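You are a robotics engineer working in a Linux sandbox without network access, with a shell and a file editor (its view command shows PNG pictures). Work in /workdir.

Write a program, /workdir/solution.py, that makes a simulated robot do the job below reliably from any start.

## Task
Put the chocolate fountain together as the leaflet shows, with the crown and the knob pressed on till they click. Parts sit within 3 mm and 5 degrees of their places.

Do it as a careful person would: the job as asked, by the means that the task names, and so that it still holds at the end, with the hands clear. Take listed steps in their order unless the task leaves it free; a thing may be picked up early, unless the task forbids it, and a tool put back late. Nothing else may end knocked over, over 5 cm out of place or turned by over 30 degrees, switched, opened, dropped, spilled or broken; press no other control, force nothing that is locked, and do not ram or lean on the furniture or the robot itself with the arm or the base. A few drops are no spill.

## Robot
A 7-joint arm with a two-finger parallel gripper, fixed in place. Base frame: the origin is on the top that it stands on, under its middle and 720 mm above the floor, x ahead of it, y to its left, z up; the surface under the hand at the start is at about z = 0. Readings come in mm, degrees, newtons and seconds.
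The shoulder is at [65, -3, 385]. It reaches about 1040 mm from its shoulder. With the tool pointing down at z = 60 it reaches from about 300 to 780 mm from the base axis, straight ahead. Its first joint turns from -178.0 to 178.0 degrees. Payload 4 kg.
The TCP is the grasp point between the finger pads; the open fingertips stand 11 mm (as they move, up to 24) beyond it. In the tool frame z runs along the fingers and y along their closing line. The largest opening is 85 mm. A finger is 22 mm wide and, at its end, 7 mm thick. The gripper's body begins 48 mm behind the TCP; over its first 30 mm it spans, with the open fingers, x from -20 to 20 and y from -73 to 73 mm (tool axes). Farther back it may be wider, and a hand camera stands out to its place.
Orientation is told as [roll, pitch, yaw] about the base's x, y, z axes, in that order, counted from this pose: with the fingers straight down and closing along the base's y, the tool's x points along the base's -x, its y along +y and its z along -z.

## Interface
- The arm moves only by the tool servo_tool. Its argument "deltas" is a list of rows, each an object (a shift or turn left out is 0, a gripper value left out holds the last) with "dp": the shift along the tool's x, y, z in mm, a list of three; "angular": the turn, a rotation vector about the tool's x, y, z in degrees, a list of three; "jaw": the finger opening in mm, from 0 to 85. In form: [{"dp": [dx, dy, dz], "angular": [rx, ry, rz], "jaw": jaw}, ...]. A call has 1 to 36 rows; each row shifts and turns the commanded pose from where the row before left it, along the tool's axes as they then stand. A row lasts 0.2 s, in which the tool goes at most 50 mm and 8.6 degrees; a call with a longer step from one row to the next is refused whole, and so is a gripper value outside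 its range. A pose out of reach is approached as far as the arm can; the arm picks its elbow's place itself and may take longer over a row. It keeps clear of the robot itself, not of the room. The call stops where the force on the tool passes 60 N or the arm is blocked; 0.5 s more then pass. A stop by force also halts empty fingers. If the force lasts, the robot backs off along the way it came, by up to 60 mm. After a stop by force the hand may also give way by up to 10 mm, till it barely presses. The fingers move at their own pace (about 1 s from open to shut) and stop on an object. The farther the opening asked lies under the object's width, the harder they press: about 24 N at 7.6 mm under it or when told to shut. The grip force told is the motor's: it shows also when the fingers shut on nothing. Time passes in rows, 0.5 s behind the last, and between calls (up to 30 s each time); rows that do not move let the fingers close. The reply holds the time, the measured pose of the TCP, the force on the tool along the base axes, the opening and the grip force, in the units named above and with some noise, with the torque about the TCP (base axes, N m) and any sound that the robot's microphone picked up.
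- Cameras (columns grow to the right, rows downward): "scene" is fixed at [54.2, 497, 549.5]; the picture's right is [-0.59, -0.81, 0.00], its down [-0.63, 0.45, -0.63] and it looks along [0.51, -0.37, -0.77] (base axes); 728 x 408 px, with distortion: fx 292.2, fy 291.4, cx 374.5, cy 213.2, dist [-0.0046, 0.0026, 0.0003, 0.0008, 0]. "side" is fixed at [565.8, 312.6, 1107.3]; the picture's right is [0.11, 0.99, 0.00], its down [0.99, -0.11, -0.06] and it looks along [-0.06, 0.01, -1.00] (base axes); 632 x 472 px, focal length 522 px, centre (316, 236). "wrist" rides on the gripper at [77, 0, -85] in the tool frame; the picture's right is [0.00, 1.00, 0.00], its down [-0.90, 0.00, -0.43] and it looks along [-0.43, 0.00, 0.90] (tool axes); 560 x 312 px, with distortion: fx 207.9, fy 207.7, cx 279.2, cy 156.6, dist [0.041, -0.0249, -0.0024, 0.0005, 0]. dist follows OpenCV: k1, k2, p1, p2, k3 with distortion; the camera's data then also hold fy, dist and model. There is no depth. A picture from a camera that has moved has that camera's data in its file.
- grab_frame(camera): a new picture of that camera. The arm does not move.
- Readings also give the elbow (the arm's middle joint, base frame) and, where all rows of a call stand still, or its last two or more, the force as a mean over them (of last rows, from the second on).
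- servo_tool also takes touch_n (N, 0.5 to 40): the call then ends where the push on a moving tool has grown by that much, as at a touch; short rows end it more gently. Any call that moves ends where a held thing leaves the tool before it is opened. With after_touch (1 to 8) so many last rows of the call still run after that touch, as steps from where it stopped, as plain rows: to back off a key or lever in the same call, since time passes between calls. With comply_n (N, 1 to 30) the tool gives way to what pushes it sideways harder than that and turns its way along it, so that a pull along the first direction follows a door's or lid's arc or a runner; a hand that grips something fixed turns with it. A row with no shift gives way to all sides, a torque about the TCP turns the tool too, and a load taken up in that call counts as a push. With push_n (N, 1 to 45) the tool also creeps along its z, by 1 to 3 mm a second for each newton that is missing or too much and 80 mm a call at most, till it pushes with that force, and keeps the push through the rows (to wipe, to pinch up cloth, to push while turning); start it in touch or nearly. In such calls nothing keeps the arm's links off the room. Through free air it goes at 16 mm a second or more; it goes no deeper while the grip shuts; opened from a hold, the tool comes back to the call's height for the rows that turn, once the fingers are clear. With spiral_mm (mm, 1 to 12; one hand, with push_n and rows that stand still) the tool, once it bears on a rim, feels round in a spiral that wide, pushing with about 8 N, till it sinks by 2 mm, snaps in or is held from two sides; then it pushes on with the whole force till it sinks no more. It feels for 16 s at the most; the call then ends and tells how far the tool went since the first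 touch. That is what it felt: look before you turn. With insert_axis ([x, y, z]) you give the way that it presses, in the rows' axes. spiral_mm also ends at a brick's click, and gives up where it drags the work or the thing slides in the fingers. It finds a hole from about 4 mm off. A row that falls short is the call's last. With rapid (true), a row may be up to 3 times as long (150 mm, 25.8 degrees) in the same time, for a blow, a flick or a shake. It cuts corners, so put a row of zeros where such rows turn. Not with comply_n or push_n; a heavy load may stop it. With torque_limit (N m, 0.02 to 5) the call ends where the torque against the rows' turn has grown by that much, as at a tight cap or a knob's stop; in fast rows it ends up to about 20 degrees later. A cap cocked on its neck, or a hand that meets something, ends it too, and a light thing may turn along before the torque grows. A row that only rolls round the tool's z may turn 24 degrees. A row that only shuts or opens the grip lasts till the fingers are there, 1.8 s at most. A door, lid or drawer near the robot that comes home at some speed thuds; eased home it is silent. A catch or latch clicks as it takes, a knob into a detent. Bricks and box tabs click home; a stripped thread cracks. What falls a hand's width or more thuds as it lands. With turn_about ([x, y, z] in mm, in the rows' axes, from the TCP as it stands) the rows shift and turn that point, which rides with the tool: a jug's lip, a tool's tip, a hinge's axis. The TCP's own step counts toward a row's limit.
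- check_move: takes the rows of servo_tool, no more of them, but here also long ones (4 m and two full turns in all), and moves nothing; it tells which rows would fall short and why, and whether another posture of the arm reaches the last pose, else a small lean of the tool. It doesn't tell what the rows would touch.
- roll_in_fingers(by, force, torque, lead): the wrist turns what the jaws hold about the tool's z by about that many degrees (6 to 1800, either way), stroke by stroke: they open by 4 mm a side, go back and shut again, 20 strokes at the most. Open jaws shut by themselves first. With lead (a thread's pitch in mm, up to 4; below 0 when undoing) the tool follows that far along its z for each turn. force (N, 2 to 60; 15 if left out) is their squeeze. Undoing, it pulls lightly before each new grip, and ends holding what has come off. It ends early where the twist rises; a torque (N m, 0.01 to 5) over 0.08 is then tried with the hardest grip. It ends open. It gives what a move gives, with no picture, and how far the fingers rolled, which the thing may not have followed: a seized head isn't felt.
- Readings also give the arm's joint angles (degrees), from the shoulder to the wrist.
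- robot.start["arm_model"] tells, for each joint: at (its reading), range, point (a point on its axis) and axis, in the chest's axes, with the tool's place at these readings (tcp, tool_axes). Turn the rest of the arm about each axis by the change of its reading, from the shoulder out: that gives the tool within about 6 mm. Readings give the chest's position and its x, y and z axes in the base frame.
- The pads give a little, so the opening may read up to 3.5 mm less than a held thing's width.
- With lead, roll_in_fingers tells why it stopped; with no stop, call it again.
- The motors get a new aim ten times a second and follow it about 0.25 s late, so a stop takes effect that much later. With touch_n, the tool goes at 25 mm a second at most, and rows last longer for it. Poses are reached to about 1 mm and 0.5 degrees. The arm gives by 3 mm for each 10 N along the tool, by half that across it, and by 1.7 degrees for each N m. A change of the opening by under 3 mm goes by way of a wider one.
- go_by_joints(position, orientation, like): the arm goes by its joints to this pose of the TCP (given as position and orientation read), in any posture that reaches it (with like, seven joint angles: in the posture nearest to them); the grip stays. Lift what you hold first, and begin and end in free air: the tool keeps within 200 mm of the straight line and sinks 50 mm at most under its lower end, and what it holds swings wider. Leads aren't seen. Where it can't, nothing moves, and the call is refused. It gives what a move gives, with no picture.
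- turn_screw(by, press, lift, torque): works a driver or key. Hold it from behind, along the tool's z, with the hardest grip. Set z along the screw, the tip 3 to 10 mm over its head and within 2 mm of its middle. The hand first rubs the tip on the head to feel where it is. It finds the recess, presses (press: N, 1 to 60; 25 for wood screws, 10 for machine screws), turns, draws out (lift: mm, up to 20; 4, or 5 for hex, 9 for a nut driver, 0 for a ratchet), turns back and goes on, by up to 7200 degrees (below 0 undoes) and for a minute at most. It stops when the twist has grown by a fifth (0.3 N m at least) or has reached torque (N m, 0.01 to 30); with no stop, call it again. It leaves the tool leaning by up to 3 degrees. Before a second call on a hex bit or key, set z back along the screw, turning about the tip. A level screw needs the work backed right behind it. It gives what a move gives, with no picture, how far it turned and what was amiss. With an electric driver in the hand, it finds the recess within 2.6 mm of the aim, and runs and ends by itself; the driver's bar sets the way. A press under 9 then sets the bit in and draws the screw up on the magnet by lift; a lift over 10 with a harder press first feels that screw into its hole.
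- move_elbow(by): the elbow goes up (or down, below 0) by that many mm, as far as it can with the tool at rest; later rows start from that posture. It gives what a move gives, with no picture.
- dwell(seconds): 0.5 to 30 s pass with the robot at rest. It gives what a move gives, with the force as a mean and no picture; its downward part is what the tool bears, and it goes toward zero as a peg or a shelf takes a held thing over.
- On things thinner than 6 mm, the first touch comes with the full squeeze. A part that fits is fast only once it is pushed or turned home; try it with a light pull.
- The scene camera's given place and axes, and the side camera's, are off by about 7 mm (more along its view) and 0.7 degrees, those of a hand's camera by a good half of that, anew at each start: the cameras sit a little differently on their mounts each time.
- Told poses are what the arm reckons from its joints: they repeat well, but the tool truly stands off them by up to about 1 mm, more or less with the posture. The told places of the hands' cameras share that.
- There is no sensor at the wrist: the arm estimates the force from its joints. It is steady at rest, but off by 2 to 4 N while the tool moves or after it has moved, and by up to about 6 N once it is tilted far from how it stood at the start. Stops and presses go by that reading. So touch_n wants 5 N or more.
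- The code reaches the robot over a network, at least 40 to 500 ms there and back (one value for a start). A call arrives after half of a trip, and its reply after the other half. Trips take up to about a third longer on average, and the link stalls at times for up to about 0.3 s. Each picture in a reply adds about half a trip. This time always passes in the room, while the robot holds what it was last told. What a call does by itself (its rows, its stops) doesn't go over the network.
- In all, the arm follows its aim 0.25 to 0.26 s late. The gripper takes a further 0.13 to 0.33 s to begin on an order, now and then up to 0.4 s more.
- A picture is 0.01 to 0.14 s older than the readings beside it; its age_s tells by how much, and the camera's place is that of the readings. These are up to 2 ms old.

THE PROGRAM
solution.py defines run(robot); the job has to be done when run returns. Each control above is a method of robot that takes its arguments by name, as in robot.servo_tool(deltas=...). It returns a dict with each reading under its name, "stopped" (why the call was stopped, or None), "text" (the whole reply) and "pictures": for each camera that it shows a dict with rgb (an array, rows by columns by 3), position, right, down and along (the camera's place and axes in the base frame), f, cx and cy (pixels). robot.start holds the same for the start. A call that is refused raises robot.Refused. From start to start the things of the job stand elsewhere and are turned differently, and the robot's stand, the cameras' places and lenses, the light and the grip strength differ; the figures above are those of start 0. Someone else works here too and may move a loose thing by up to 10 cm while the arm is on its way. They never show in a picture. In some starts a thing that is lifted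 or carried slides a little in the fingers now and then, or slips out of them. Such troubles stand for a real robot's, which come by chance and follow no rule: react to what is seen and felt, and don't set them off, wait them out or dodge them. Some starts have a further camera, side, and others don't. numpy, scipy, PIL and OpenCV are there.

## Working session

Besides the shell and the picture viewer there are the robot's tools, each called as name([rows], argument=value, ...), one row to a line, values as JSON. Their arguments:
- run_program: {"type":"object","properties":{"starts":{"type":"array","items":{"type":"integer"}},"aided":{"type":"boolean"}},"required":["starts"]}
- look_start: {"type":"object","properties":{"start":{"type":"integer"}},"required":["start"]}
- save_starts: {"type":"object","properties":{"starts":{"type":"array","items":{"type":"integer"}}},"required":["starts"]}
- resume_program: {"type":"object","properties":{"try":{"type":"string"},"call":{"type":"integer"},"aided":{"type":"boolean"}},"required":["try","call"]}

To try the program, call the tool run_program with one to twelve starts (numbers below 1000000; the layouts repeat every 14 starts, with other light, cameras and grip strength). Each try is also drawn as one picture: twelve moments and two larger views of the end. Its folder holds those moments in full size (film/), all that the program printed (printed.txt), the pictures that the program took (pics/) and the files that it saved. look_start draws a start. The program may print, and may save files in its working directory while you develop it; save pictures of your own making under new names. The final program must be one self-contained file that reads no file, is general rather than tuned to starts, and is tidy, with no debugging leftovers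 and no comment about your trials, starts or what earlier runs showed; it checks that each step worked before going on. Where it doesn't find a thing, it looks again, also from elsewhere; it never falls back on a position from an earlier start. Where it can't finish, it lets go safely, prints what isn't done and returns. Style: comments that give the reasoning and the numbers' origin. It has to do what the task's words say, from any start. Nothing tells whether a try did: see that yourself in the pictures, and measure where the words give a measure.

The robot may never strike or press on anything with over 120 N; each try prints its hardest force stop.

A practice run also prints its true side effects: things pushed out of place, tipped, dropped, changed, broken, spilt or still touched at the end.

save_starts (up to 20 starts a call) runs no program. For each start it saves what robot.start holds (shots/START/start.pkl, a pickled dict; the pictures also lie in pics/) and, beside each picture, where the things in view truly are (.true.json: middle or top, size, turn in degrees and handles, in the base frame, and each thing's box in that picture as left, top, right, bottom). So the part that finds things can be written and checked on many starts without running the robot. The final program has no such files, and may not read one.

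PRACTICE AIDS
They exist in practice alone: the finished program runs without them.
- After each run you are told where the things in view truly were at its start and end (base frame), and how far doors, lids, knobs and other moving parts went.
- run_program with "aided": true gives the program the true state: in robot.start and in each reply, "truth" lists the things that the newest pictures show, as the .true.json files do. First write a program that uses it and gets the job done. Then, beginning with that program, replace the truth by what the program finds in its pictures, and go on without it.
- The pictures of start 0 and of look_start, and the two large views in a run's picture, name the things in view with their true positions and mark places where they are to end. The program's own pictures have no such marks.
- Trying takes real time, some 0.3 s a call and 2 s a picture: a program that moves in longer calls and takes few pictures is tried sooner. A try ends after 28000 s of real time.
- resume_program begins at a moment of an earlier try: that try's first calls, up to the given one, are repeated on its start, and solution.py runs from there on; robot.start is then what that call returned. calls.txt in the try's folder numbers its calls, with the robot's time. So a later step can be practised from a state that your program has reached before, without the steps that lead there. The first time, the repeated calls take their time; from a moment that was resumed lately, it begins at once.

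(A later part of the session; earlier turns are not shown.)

run_program(starts=[212,213,214,215,216,217,218,219,220,221,222,223])

```text
start 212: the program ran to its end; ended at 581 s after 282 calls; force stops 0; side effects: none; picture: runs/035_start212/film.png
truly, at the start (base frame, mm): chocolate fountain base middle [420.0, 346.0, 43.0], turned 71.0 degrees; fountain basin middle [369.0, 53.0, 27.0], turned 93.0 degrees; fountain auger middle [514.0, 38.0, 92.0], turned 93.0 degrees; fountain tower middle [518.0, -32.0, 92.0], turned 93.0 degrees; largest fountain tier middle [327.0, 602.0, 22.0], turned 84.0 degrees; large fountain tier middle [484.0, 714.0, 22.0], turned 84.0 degrees; small fountain tier middle [470.0, 577.0, 22.0], turned 84.0 degrees; smallest fountain tier middle [336.0, 741.0, 22.0], turned 84.0 degrees; fountain crown middle [511.0, 103.0, 21.0], turned 93.0 degrees; control knob middle [508.0, 170.0, 19.0], turned 93.0 degrees; blue drying board middle [413.0, 56.0, 12.0], turned 93.0 degrees
truly, at the end (base frame, mm): chocolate fountain base middle [420.0, 346.0, 43.0], turned 71.0 degrees; fountain basin middle [390.0, 357.0, 78.0], turned 111.0 degrees; fountain auger middle [390.0, 357.0, 155.0], turned 71.0 degrees; fountain tower middle [390.0, 357.0, 147.0], turned 143.0 degrees; largest fountain tier middle [390.0, 357.0, 113.0], turned 14.0 degrees; large fountain tier middle [390.0, 357.0, 141.0], turned 53.0 degrees; small fountain tier middle [390.0, 357.0, 169.0], turned 113.0 degrees; smallest fountain tier middle [390.0, 357.0, 197.0], turned 44.0 degrees; fountain crown middle [390.0, 357.0, 233.0], turned 102.0 degrees; control knob middle [496.0, 321.0, 40.0], turned 53.0 degrees; blue drying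 board middle [413.0, 56.0, 12.0], turned 93.0 degrees
The fountain is put together.

start 213: the program ran to its end; ended at 518 s after 273 calls; force stops 0; side effects: none; picture: runs/035_start213/film.png
truly, at the start (base frame, mm): chocolate fountain base middle [421.0, 366.0, 43.0], turned 86.0 degrees; fountain basin middle [366.0, 46.0, 27.0], turned 99.0 degrees; fountain auger middle [513.0, 46.0, 92.0], turned 99.0 degrees; fountain tower middle [523.0, -24.0, 92.0], turned 99.0 degrees; largest fountain tier middle [339.0, 602.0, 22.0], turned 90.0 degrees; large fountain tier middle [484.0, 730.0, 22.0], turned 90.0 degrees; small fountain tier middle [484.0, 592.0, 22.0], turned 90.0 degrees; smallest fountain tier middle [334.0, 742.0, 22.0], turned 90.0 degrees; fountain crown middle [503.0, 110.0, 21.0], turned 99.0 degrees; control knob middle [493.0, 176.0, 19.0], turned 99.0 degrees; leaflet middle [99.0, 402.0, 133.0], turned 99.0 degrees
truly, at the end (base frame, mm): chocolate fountain base middle [421.0, 366.0, 43.0], turned 86.0 degrees; fountain basin middle [388.0, 369.0, 78.0], turned 129.0 degrees; fountain auger middle [389.0, 369.0, 155.0], turned 85.0 degrees; fountain tower middle [388.0, 368.0, 147.0], turned 148.0 degrees; largest fountain tier middle [388.0, 369.0, 113.0], turned -3.0 degrees; large fountain tier middle [387.0, 368.0, 141.0], turned 69.0 degrees; small fountain tier middle [388.0, 368.0, 169.0], turned 107.0 degrees; smallest fountain tier middle [388.0, 368.0, 197.0], turned 27.0 degrees; fountain crown middle [388.0, 368.0, 233.0], turned 96.0 degrees; control knob middle [500.0, 360.0, 40.0], turned 77.0 degrees; teal drying board middle [409.0, 662.0, 5.0], turned 90.0 degrees
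The fountain is put together.

start 214: the program ran to its end; ended at 793 s after 401 calls; force stops 0; side effects: none; picture: runs/035_start214/film.png
truly, at the start (base frame, mm): chocolate fountain base middle [412.0, 363.0, 43.0], turned 61.0 degrees; fountain basin middle [361.0, 41.0, 27.0], turned 96.0 degrees; fountain auger middle [507.0, 34.0, 92.0], turned 96.0 degrees; fountain tower middle [515.0, -36.0, 92.0], turned 96.0 degrees; largest fountain tier middle [336.0, 582.0, 22.0], turned 88.0 degrees; large fountain tier middle [485.0, 705.0, 22.0], turned 88.0 degrees; small fountain tier middle [481.0, 567.0, 22.0], turned 88.0 degrees; smallest fountain tier middle [336.0, 722.0, 22.0], turned 88.0 degrees; fountain crown middle [501.0, 99.0, 21.0], turned 96.0 degrees; control knob middle [494.0, 166.0, 19.0], turned 96.0 degrees; leaflet middle [107.0, 408.0, 133.0], turned 88.0 degrees
truly, at the end (base frame, mm): chocolate fountain base middle [412.0, 363.0, 43.0], turned 61.0 degrees; fountain basin middle [385.0, 379.0, 78.0], turned 106.0 degrees; fountain auger middle [384.0, 379.0, 155.0], turned 60.0 degrees; fountain tower middle [384.0, 379.0, 147.0], turned 147.0 degrees; largest fountain tier middle [385.0, 379.0, 113.0], turned -12.0 degrees; large fountain tier middle [385.0, 379.0, 141.0], turned 69.0 degrees; small fountain tier middle [384.0, 378.0, 169.0], turned 117.0 degrees; smallest fountain tier middle [385.0, 379.0, 197.0], turned 37.0 degrees; fountain crown middle [384.0, 379.0, 233.0], turned 31.0 degrees; control knob middle [482.0, 324.0, 40.0], turned 46.0 degrees; blue drying board middle [406.0, 46.0, 12.0], turned 96.0 degrees; leaflet middle [107.0, 408.0, 133.0], turned 88.0 degrees
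Fitting the largest tier: the largest tier slipped out of the fingers.
Fitting the crown: the crown slipped out of the fingers.
Fitting the crown: the crown had to be picked up first.
The fountain is put together.

start 215: the program ran to its end; ended at 557 s after 297 calls; force stops 0; side effects: none; picture: runs/035_start215/film.png
truly, at the start (base frame, mm): chocolate fountain base middle [382.0, 399.0, 43.0], turned 70.0 degrees; fountain basin middle [370.0, 55.0, 27.0], turned 90.0 degrees; fountain auger middle [515.0, 33.0, 92.0], turned 90.0 degrees; fountain tower middle [515.0, -38.0, 92.0], turned 90.0 degrees; largest fountain tier middle [320.0, 602.0, 22.0], turned 90.0 degrees; large fountain tier middle [465.0, 730.0, 22.0], turned 90.0 degrees; small fountain tier middle [465.0, 592.0, 22.0], turned 90.0 degrees; smallest fountain tier middle [315.0, 742.0, 22.0], turned 90.0 degrees; fountain crown middle [515.0, 98.0, 21.0], turned 90.0 degrees; control knob middle [515.0, 165.0, 19.0], turned 90.0 degrees; blue drying board middle [415.0, 55.0, 12.0], turned 90.0 degrees
truly, at the end (base frame, mm): chocolate fountain base middle [382.0, 398.0, 43.0], turned 70.0 degrees; fountain basin middle [352.0, 410.0, 78.0], turned 109.0 degrees; fountain auger middle [352.0, 410.0, 155.0], turned 67.0 degrees; fountain tower middle [353.0, 410.0, 147.0], turned 150.0 degrees; largest fountain tier middle [353.0, 410.0, 113.0], turned -10.0 degrees; large fountain tier middle [352.0, 409.0, 141.0], turned 80.0 degrees; small fountain tier middle [353.0, 410.0, 169.0], turned 128.0 degrees; smallest fountain tier middle [353.0, 410.0, 197.0], turned 20.0 degrees; fountain crown middle [353.0, 410.0, 233.0], turned 124.0 degrees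; control knob middle [457.0, 371.0, 40.0], turned 51.0 degrees; leaflet middle [90.0, 364.0, 133.0], turned 91.0 degrees; teal drying board middle [390.0, 662.0, 5.0], turned 90.0 degrees; blue drying board middle [415.0, 55.0, 12.0], turned 90.0 degrees
The fountain is put together.

start 216: the program ran to its end; ended at 536 s after 300 calls; force stops 0; side effects: none; picture: runs/035_start216/film.png
truly, at the start (base frame, mm): chocolate fountain base middle [408.0, 402.0, 43.0], turned 76.0 degrees; fountain basin middle [366.0, 53.0, 27.0], turned 92.0 degrees; fountain auger middle [512.0, 36.0, 92.0], turned 92.0 degrees; fountain tower middle [514.0, -35.0, 92.0], turned 92.0 degrees; largest fountain tier middle [331.0, 617.0, 22.0], turned 87.0 degrees; large fountain tier middle [482.0, 738.0, 22.0], turned 87.0 degrees; small fountain tier middle [476.0, 601.0, 22.0], turned 87.0 degrees; smallest fountain tier middle [333.0, 757.0, 22.0], turned 87.0 degrees; fountain crown middle [510.0, 101.0, 21.0], turned 92.0 degrees; control knob middle [508.0, 168.0, 19.0], turned 92.0 degrees; leaflet middle [106.0, 443.0, 133.0], turned 96.0 degrees; blue drying board middle [411.0, 55.0, 12.0], turned 92.0 degrees
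truly, at the end (base frame, mm): chocolate fountain base middle [408.0, 402.0, 43.0], turned 76.0 degrees; fountain basin middle [377.0, 410.0, 78.0], turned 111.0 degrees; fountain auger middle [377.0, 410.0, 155.0], turned 72.0 degrees; fountain tower middle [377.0, 411.0, 147.0], turned 140.0 degrees; largest fountain tier middle [377.0, 410.0, 113.0], turned -15.0 degrees; large fountain tier middle [377.0, 410.0, 141.0], turned 67.0 degrees; small fountain tier middle [377.0, 411.0, 169.0], turned 126.0 degrees; smallest fountain tier middle [377.0, 410.0, 197.0], turned 32.0 degrees; fountain crown middle [377.0, 411.0, 233.0], turned 100.0 degrees; control knob middle [485.0, 382.0, 40.0], turned 62.0 degrees; teal drying board middle [404.0, 674.0, 5.0], turned 87.0 degrees; leaflet middle [106.0, 443.0, 133.0], turned 96.0 degrees
Fitting the large tier: the large tier slipped out of the fingers.
The fountain is put together.

start 217: the program ran to its end; ended at 589 s after 301 calls; force stops 0; side effects: none; picture: runs/035_start217/film.png
truly, at the start (base frame, mm): chocolate fountain base middle [402.0, 346.0, 43.0], turned 120.0 degrees; fountain basin middle [360.0, 56.0, 27.0], turned 93.0 degrees; fountain auger middle [506.0, 40.0, 92.0], turned 93.0 degrees; fountain tower middle [509.0, -31.0, 92.0], turned 93.0 degrees; largest fountain tier middle [345.0, 575.0, 22.0], turned 91.0 degrees; large fountain tier middle [487.0, 705.0, 22.0], turned 91.0 degrees; small fountain tier middle [490.0, 567.0, 22.0], turned 91.0 degrees; smallest fountain tier middle [337.0, 715.0, 22.0], turned 91.0 degrees; fountain crown middle [503.0, 105.0, 21.0], turned 93.0 degrees; control knob middle [499.0, 172.0, 19.0], turned 93.0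 degrees; leaflet middle [135.0, 481.0, 133.0], turned 87.0 degrees; teal drying board middle [414.0, 636.0, 5.0], turned 91.0 degrees; blue drying board middle [405.0, 58.0, 12.0], turned 93.0 degrees
truly, at the end (base frame, mm): chocolate fountain base middle [402.0, 346.0, 43.0], turned 120.0 degrees; fountain basin middle [375.0, 331.0, 78.0], turned 152.0 degrees; fountain auger middle [374.0, 330.0, 155.0], turned 121.0 degrees; fountain tower middle [375.0, 330.0, 147.0], turned 142.0 degrees; largest fountain tier middle [375.0, 330.0, 113.0], turned 50.0 degrees; large fountain tier middle [374.0, 330.0, 141.0], turned 51.0 degrees; small fountain tier middle [375.0, 329.0, 169.0], turned 52.0 degrees; smallest fountain tier middle [375.0, 331.0, 197.0], turned 59.0 degrees; fountain crown middle [375.0, 330.0, 233.0], turned 101.0 degrees; control knob middle [471.0, 386.0, 40.0], turned 103.0 degrees; teal drying board middle [414.0, 636.0, 5.0], turned 91.0 degrees; leaflet middle [135.0, 481.0, 133.0], turned 87.0 degrees
The fountain is put together.

start 218: the program ran to its end; ended at 548 s after 305 calls; force stops 0; side effects: none; picture: runs/035_start218/film.png
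truly, at the start (base frame, mm): chocolate fountain base middle [424.0, 361.0, 43.0], turned 94.0 degrees; fountain basin middle [365.0, 53.0, 27.0], turned 90.0 degrees; fountain auger middle [510.0, 32.0, 92.0], turned 90.0 degrees; fountain tower middle [510.0, -39.0, 92.0], turned 90.0 degrees; largest fountain tier middle [335.0, 570.0, 22.0], turned 93.0 degrees; large fountain tier middle [474.0, 705.0, 22.0], turned 93.0 degrees; small fountain tier middle [481.0, 567.0, 22.0], turned 93.0 degrees; smallest fountain tier middle [324.0, 710.0, 22.0], turned 93.0 degrees; fountain crown middle [510.0, 97.0, 21.0], turned 90.0 degrees; control knob middle [510.0, 164.0, 19.0], turned 90.0 degrees; leaflet middle [109.0, 409.0, 133.0], turned 92.0 degrees; teal drying board middle [403.0, 633.0, 5.0], turned 93.0 degrees
truly, at the end (base frame, mm): chocolate fountain base middle [424.0, 361.0, 43.0], turned 94.0 degrees; fountain basin middle [392.0, 360.0, 78.0], turned 120.0 degrees; fountain auger middle [392.0, 359.0, 155.0], turned 93.0 degrees; fountain tower middle [392.0, 360.0, 147.0], turned 139.0 degrees; largest fountain tier middle [392.0, 360.0, 113.0], turned 12.0 degrees; large fountain tier middle [392.0, 360.0, 141.0], turned 92.0 degrees; small fountain tier middle [391.0, 360.0, 169.0], turned 125.0 degrees; smallest fountain tier middle [392.0, 360.0, 197.0], turned 35.0 degrees; fountain crown middle [392.0, 360.0, 233.0], turned 99.0 degrees; control knob middle [504.0, 366.0, 40.0], turned 84.0 degrees; teal drying board middle [403.0, 633.0, 5.0], turned 93.0 degrees
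The fountain is put together.

start 219: the program ran to its end; ended at 516 s after 279 calls; force stops 0; side effects: none; picture: runs/035_start219/film.png
truly, at the start (base frame, mm): chocolate fountain base middle [383.0, 338.0, 43.0], turned 107.0 degrees; fountain basin middle [359.0, 54.0, 27.0], turned 93.0 degrees; fountain auger middle [505.0, 39.0, 92.0], turned 93.0 degrees; fountain tower middle [508.0, -32.0, 92.0], turned 93.0 degrees; largest fountain tier middle [341.0, 590.0, 22.0], turned 86.0 degrees; large fountain tier middle [495.0, 707.0, 22.0], turned 86.0 degrees; small fountain tier middle [485.0, 570.0, 22.0], turned 86.0 degrees; smallest fountain tier middle [346.0, 730.0, 22.0], turned 86.0 degrees; fountain crown middle [501.0, 104.0, 21.0], turned 93.0 degrees; control knob middle [498.0, 171.0, 19.0], turned 93.0 degrees; blue drying board middle [404.0, 56.0, 12.0], turned 93.0 degrees
truly, at the end (base frame, mm): chocolate fountain base middle [383.0, 338.0, 43.0], turned 107.0 degrees; fountain basin middle [352.0, 329.0, 78.0], turned 136.0 degrees; fountain auger middle [353.0, 329.0, 155.0], turned 102.0 degrees; fountain tower middle [352.0, 329.0, 147.0], turned 144.0 degrees; largest fountain tier middle [351.0, 329.0, 113.0], turned 57.0 degrees; large fountain tier middle [352.0, 329.0, 141.0], turned 105.0 degrees; small fountain tier middle [352.0, 329.0, 169.0], turned 126.0 degrees; smallest fountain tier middle [352.0, 329.0, 197.0], turned 1.0 degrees; fountain crown middle [352.0, 329.0, 233.0], turned 95.0 degrees; control knob middle [460.0, 362.0, 40.0], turned 91.0 degrees; leaflet middle [115.0, 388.0, 133.0], turned 86.0 degrees; teal drying board middle [415.0, 645.0, 5.0], turned 86.0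 degrees; blue drying board middle [404.0, 56.0, 12.0], turned 93.0 degrees
The fountain is put together.

start 220: the program ran to its end; ended at 489 s after 274 calls; force stops 0; side effects: none; picture: runs/035_start220/film.png
truly, at the start (base frame, mm): chocolate fountain base middle [442.0, 350.0, 43.0], turned 104.0 degrees; fountain basin middle [370.0, 54.0, 27.0], turned 91.0 degrees; fountain auger middle [515.0, 35.0, 92.0], turned 91.0 degrees; fountain tower middle [517.0, -36.0, 92.0], turned 91.0 degrees; largest fountain tier middle [343.0, 611.0, 22.0], turned 90.0 degrees; large fountain tier middle [489.0, 738.0, 22.0], turned 90.0 degrees; small fountain tier middle [488.0, 600.0, 22.0], turned 90.0 degrees; smallest fountain tier middle [339.0, 751.0, 22.0], turned 90.0 degrees; fountain crown middle [514.0, 100.0, 21.0], turned 91.0 degrees; control knob middle [513.0, 167.0, 19.0], turned 91.0 degrees; leaflet middle [117.0, 465.0, 133.0], turned 100.0 degrees; teal drying board middle [414.0, 671.0, 5.0], turned 90.0 degrees
truly, at the end (base frame, mm): chocolate fountain base middle [442.0, 350.0, 43.0], turned 104.0 degrees; fountain basin middle [411.0, 342.0, 78.0], turned 140.0 degrees; fountain auger middle [412.0, 342.0, 155.0], turned 104.0 degrees; fountain tower middle [411.0, 343.0, 147.0], turned 131.0 degrees; largest fountain tier middle [411.0, 343.0, 113.0], turned 41.0 degrees; large fountain tier middle [411.0, 343.0, 141.0], turned 58.0 degrees; small fountain tier middle [412.0, 343.0, 169.0], turned 72.0 degrees; smallest fountain tier middle [411.0, 343.0, 197.0], turned 26.0 degrees; fountain crown middle [411.0, 343.0, 233.0], turned 90.0 degrees; control knob middle [520.0, 369.0, 40.0],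 turned 92.0 degrees; teal drying board middle [413.0, 671.0, 5.0], turned 90.0 degrees
The fountain is put together.

start 221: the program ran to its end; ended at 540 s after 293 calls; force stops 0; side effects: none; picture: runs/035_start221/film.png
truly, at the start (base frame, mm): chocolate fountain base middle [391.0, 376.0, 43.0], turned 87.0 degrees; fountain basin middle [355.0, 57.0, 27.0], turned 90.0 degrees; fountain auger middle [500.0, 36.0, 92.0], turned 90.0 degrees; fountain tower middle [501.0, -35.0, 92.0], turned 90.0 degrees; largest fountain tier middle [337.0, 551.0, 22.0], turned 96.0 degrees; large fountain tier middle [467.0, 694.0, 22.0], turned 96.0 degrees; small fountain tier middle [483.0, 557.0, 22.0], turned 96.0 degrees; smallest fountain tier middle [317.0, 690.0, 22.0], turned 96.0 degrees; fountain crown middle [499.0, 101.0, 21.0], turned 90.0 degrees; control knob middle [499.0, 168.0, 19.0], turned 90.0 degrees; leaflet middle [115.0, 456.0, 133.0], turned 96.0 degrees; teal drying board middle [400.0, 618.0, 5.0], turned 96.0 degrees
truly, at the end (base frame, mm): chocolate fountain base middle [391.0, 375.0, 43.0], turned 87.0 degrees; fountain basin middle [359.0, 377.0, 78.0], turned 119.0 degrees; fountain auger middle [359.0, 377.0, 155.0], turned 88.0 degrees; fountain tower middle [359.0, 377.0, 147.0], turned 139.0 degrees; largest fountain tier middle [359.0, 377.0, 113.0], turned 4.0 degrees; large fountain tier middle [360.0, 377.0, 141.0], turned 107.0 degrees; small fountain tier middle [359.0, 377.0, 169.0], turned 154.0 degrees; smallest fountain tier middle [359.0, 378.0, 197.0], turned 46.0 degrees; fountain crown middle [359.0, 377.0, 233.0], turned 99.0 degrees; control knob middle [471.0, 371.0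, 40.0], turned 69.0 degrees; teal drying board middle [400.0, 618.0, 5.0], turned 96.0 degrees; leaflet middle [115.0, 456.0, 133.0], turned 96.0 degrees
The fountain is put together.

start 222: the program ran to its end; ended at 546 s after 272 calls; force stops 0; side effects: none; picture: runs/035_start222/film.png
truly, at the start (base frame, mm): chocolate fountain base middle [438.0, 380.0, 43.0], turned 59.0 degrees; fountain basin middle [359.0, 48.0, 27.0], turned 92.0 degrees; fountain auger middle [505.0, 31.0, 92.0], turned 92.0 degrees; fountain tower middle [507.0, -40.0, 92.0], turned 92.0 degrees; largest fountain tier middle [344.0, 597.0, 22.0], turned 87.0 degrees; large fountain tier middle [494.0, 718.0, 22.0], turned 87.0 degrees; small fountain tier middle [488.0, 580.0, 22.0], turned 87.0 degrees; smallest fountain tier middle [345.0, 737.0, 22.0], turned 87.0 degrees; fountain crown middle [502.0, 95.0, 21.0], turned 92.0 degrees; control knob middle [500.0, 162.0, 19.0], turned 92.0 degrees; leaflet middle [126.0, 382.0, 133.0], turned 91.0 degrees; teal drying board middle [416.0, 653.0, 5.0], turned 87.0 degrees
truly, at the end (base frame, mm): chocolate fountain base middle [438.0, 380.0, 43.0], turned 59.0 degrees; fountain basin middle [411.0, 396.0, 78.0], turned 101.0 degrees; fountain auger middle [411.0, 396.0, 155.0], turned 55.0 degrees; fountain tower middle [411.0, 395.0, 147.0], turned 153.0 degrees; largest fountain tier middle [411.0, 395.0, 113.0], turned 76.0 degrees; large fountain tier middle [411.0, 395.0, 141.0], turned 76.0 degrees; small fountain tier middle [411.0, 395.0, 169.0], turned 136.0 degrees; smallest fountain tier middle [411.0, 395.0, 197.0], turned 46.0 degrees; fountain crown middle [411.0, 395.0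, 233.0], turned 100.0 degrees; control knob middle [507.0, 339.0, 40.0], turned 42.0 degrees; blue drying board middle [404.0, 49.0, 12.0], turned 92.0 degrees; leaflet middle [126.0, 382.0, 133.0], turned 91.0 degrees
The fountain is put together.

start 223: the program ran to its end; ended at 556 s after 303 calls; force stops 0; side effects: none; picture: runs/035_start223/film.png
truly, at the start (base frame, mm): chocolate fountain base middle [384.0, 335.0, 43.0], turned 87.0 degrees; fountain basin middle [361.0, 36.0, 27.0], turned 97.0 degrees; fountain auger middle [507.0, 33.0, 92.0], turned 97.0 degrees; fountain tower middle [516.0, -38.0, 92.0], turned 97.0 degrees; largest fountain tier middle [330.0, 600.0, 22.0], turned 94.0 degrees; large fountain tier middle [467.0, 736.0, 22.0], turned 94.0 degrees; small fountain tier middle [476.0, 599.0, 22.0], turned 94.0 degrees; smallest fountain tier middle [316.0, 739.0, 22.0], turned 94.0 degrees; fountain crown middle [499.0, 97.0, 21.0], turned 97.0 degrees; control knob middle [490.0, 163.0, 19.0], turned 97.0 degrees; blue drying board middle [405.0, 42.0, 12.0], turned 97.0 degrees
truly, at the end (base frame, mm): chocolate fountain base middle [384.0, 335.0, 43.0], turned 87.0 degrees; fountain basin middle [352.0, 337.0, 78.0], turned 124.0 degrees; fountain auger middle [352.0, 337.0, 155.0], turned 85.0 degrees; fountain tower middle [352.0, 337.0, 147.0], turned 147.0 degrees; largest fountain tier middle [352.0, 338.0, 113.0], turned 53.0 degrees; large fountain tier middle [352.0, 337.0, 141.0], turned 116.0 degrees; small fountain tier middle [352.0, 338.0, 169.0], turned 63.0 degrees; smallest fountain tier middle [352.0, 338.0, 197.0], turned -7.0 degrees; fountain crown middle [352.0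, 337.0, 233.0], turned 96.0 degrees; control knob middle [464.0, 330.0, 40.0], turned 77.0 degrees; leaflet middle [128.0, 437.0, 133.0], turned 92.0 degrees; blue drying board middle [405.0, 42.0, 12.0], turned 97.0 degrees
Fitting the small tier: the small tier slipped out of the fingers.
The fountain is put together.
```

View /workdir/runs/035_start214/film.png

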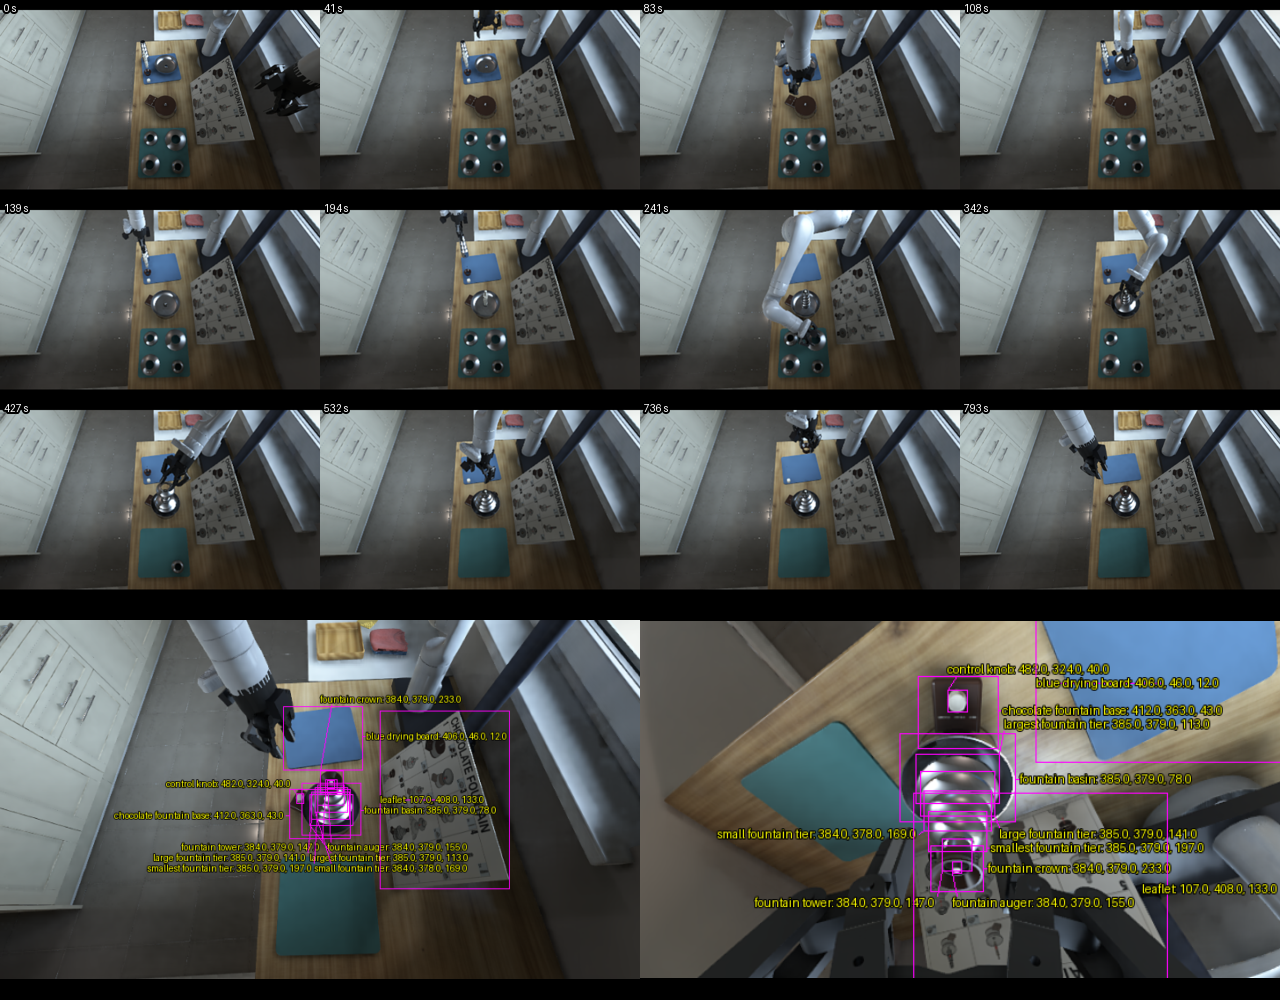

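```bash
cd /workdir && ls runs/035_start214 runs/035_start214/film && cat runs/035_start214/printed.txt && grep -n -i "click" runs/035_start2*/calls.txt | cut -c1-220 | head -40; sed -n 1,70p solution.py
```

```text
runs/035_start214:
calls.txt
film
film.png
pics
printed.txt
solution.py

runs/035_start214/film:
00_0s.png
01_41s.png
02_83s.png
03_108s.png
04_139s.png
05_194s.png
06_241s.png
07_342s.png
08_427s.png
09_532s.png
10_736s.png
11_793s.png
Fitting the largest tier: the largest tier slipped out of the fingers.
Fitting the crown: the crown slipped out of the fingers.
Fitting the crown: the crown had to be picked up first.
The fountain is put together.
"""Put the chocolate fountain together in the leaflet's order: basin, auger, tower, four tiers, crown, knob.

Only the wrist camera is used, since the fits have about a millimetre of play and the fixed cameras are 7 mm off.
All parts are round, so each is found by laying its outline over the edges in the pictures.

1. Survey the table from above, and learn from the parts how the camera sits on the hand.
2. For each part: look again just before taking it, carry it to the fountain, measure it in the fingers against
   the part that it goes on, and lower it till the force rises.
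3. Check it: by the height at which it came to rest, by a picture after letting go, and for crown and knob by
   the click. After a mishap, find the fountain and the part anew and try again.

Lengths are in mm, angles in degrees, forces in N; places are in the base frame unless said otherwise.
"""
from dataclasses import dataclass

import cv2
import numpy as np
from scipy.spatial.transform import Rotation

# ---------------------------------------------------------------------- geometry

UP = np.array([0.0, 0.0, 1.0])


class Pose:
    """A place p and the axes R (as columns) of a frame."""

    def __init__(self, p, R=np.eye(3)):
        self.p, self.R = np.array(p, float), np.array(R, float)

    def __call__(self, points):
        return np.asarray(points, float) @ self.R.T + self.p

    def __mul__(self, other):
        return Pose(self(other.p), self.R @ other.R)

    def inverse(self):
        return Pose(-self.p @ self.R, self.R.T)

    def shifted(self, by):
        return Pose(self.p + by, self.R)

    def turned(self, by, about=None):
        """Turned by a rotation vector (outer axes) about a point, or about its own place."""
        about = self.p if about is None else about
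        return Pose(about + turn(by) @ (self.p - about), turn(by) @ self.R)

    @property
    def axis(self):
        return self.R[:, 2]


def turn(vector):
    return Rotation.from_rotvec(np.array(vector, float), degrees=True).as_matrix()


def turn_from(a, b):
    """The turn (rotation vector) that brings the axes a onto b."""
    return Rotation.from_matrix(b @ a.T).as_rotvec(degrees=True)


def turn_between(a, b):
    """The shortest turn (rotation vector) that brings the unit vector a onto b."""
    normal = np.cross(a, b)
    return normal * angle_between(a, b) / max(np.linalg.norm(normal), 1e-9)


def angle_between(a, b):
    return np.degrees(np.arctan2(np.linalg.norm(np.cross(a, b)), a @ b))
```

```bash
cd /workdir && grep -n -i "knob" solution.py | cut -c1-170; ls; ls v | head -80
```

```text
1:"""Put the chocolate fountain together in the leaflet's order: basin, auger, tower, four tiers, crown, knob.
9:3. Check it: by the height at which it came to rest, by a picture after letting go, and for crown and knob by
291:    'knob': Shape([(0, 0), (12.8, 0), (12.8, 12), (11.3, 19.3), (0, 19.3)],
713:    'knob': Step(25.9, 4, -12, 'base', 30, 10, (90, 22), clicks=True),  # the hand leans away from the basin
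715:SPINDLE = 112.0  # from the fountain's axis to the knob's
718:WHITE = ('auger', 'knob')
723:               'crown': (74, [(12, 53)]), 'knob': (90, [(10, 26)])}
784:        return self.base * Pose([SPINDLE if name == 'knob' else 0, 0, STEPS[name].seat])
1212:        names = (*rings, 'base', 'tower', 'smallest tier', 'crown', 'knob', 'auger')
1316:        if name in ('basin', 'auger', 'knob'):  # keep the console in view: past the basin it shows only aslant
dev
pics
runs
shots
solution.py
src
start0
v
a.png
b.png
c.png
scene_0.png
scene_18.png
scene_9.png
side_0.png
side_18.png
side_9.png
wrist_0.png
wrist_18.png
wrist_9.png
```

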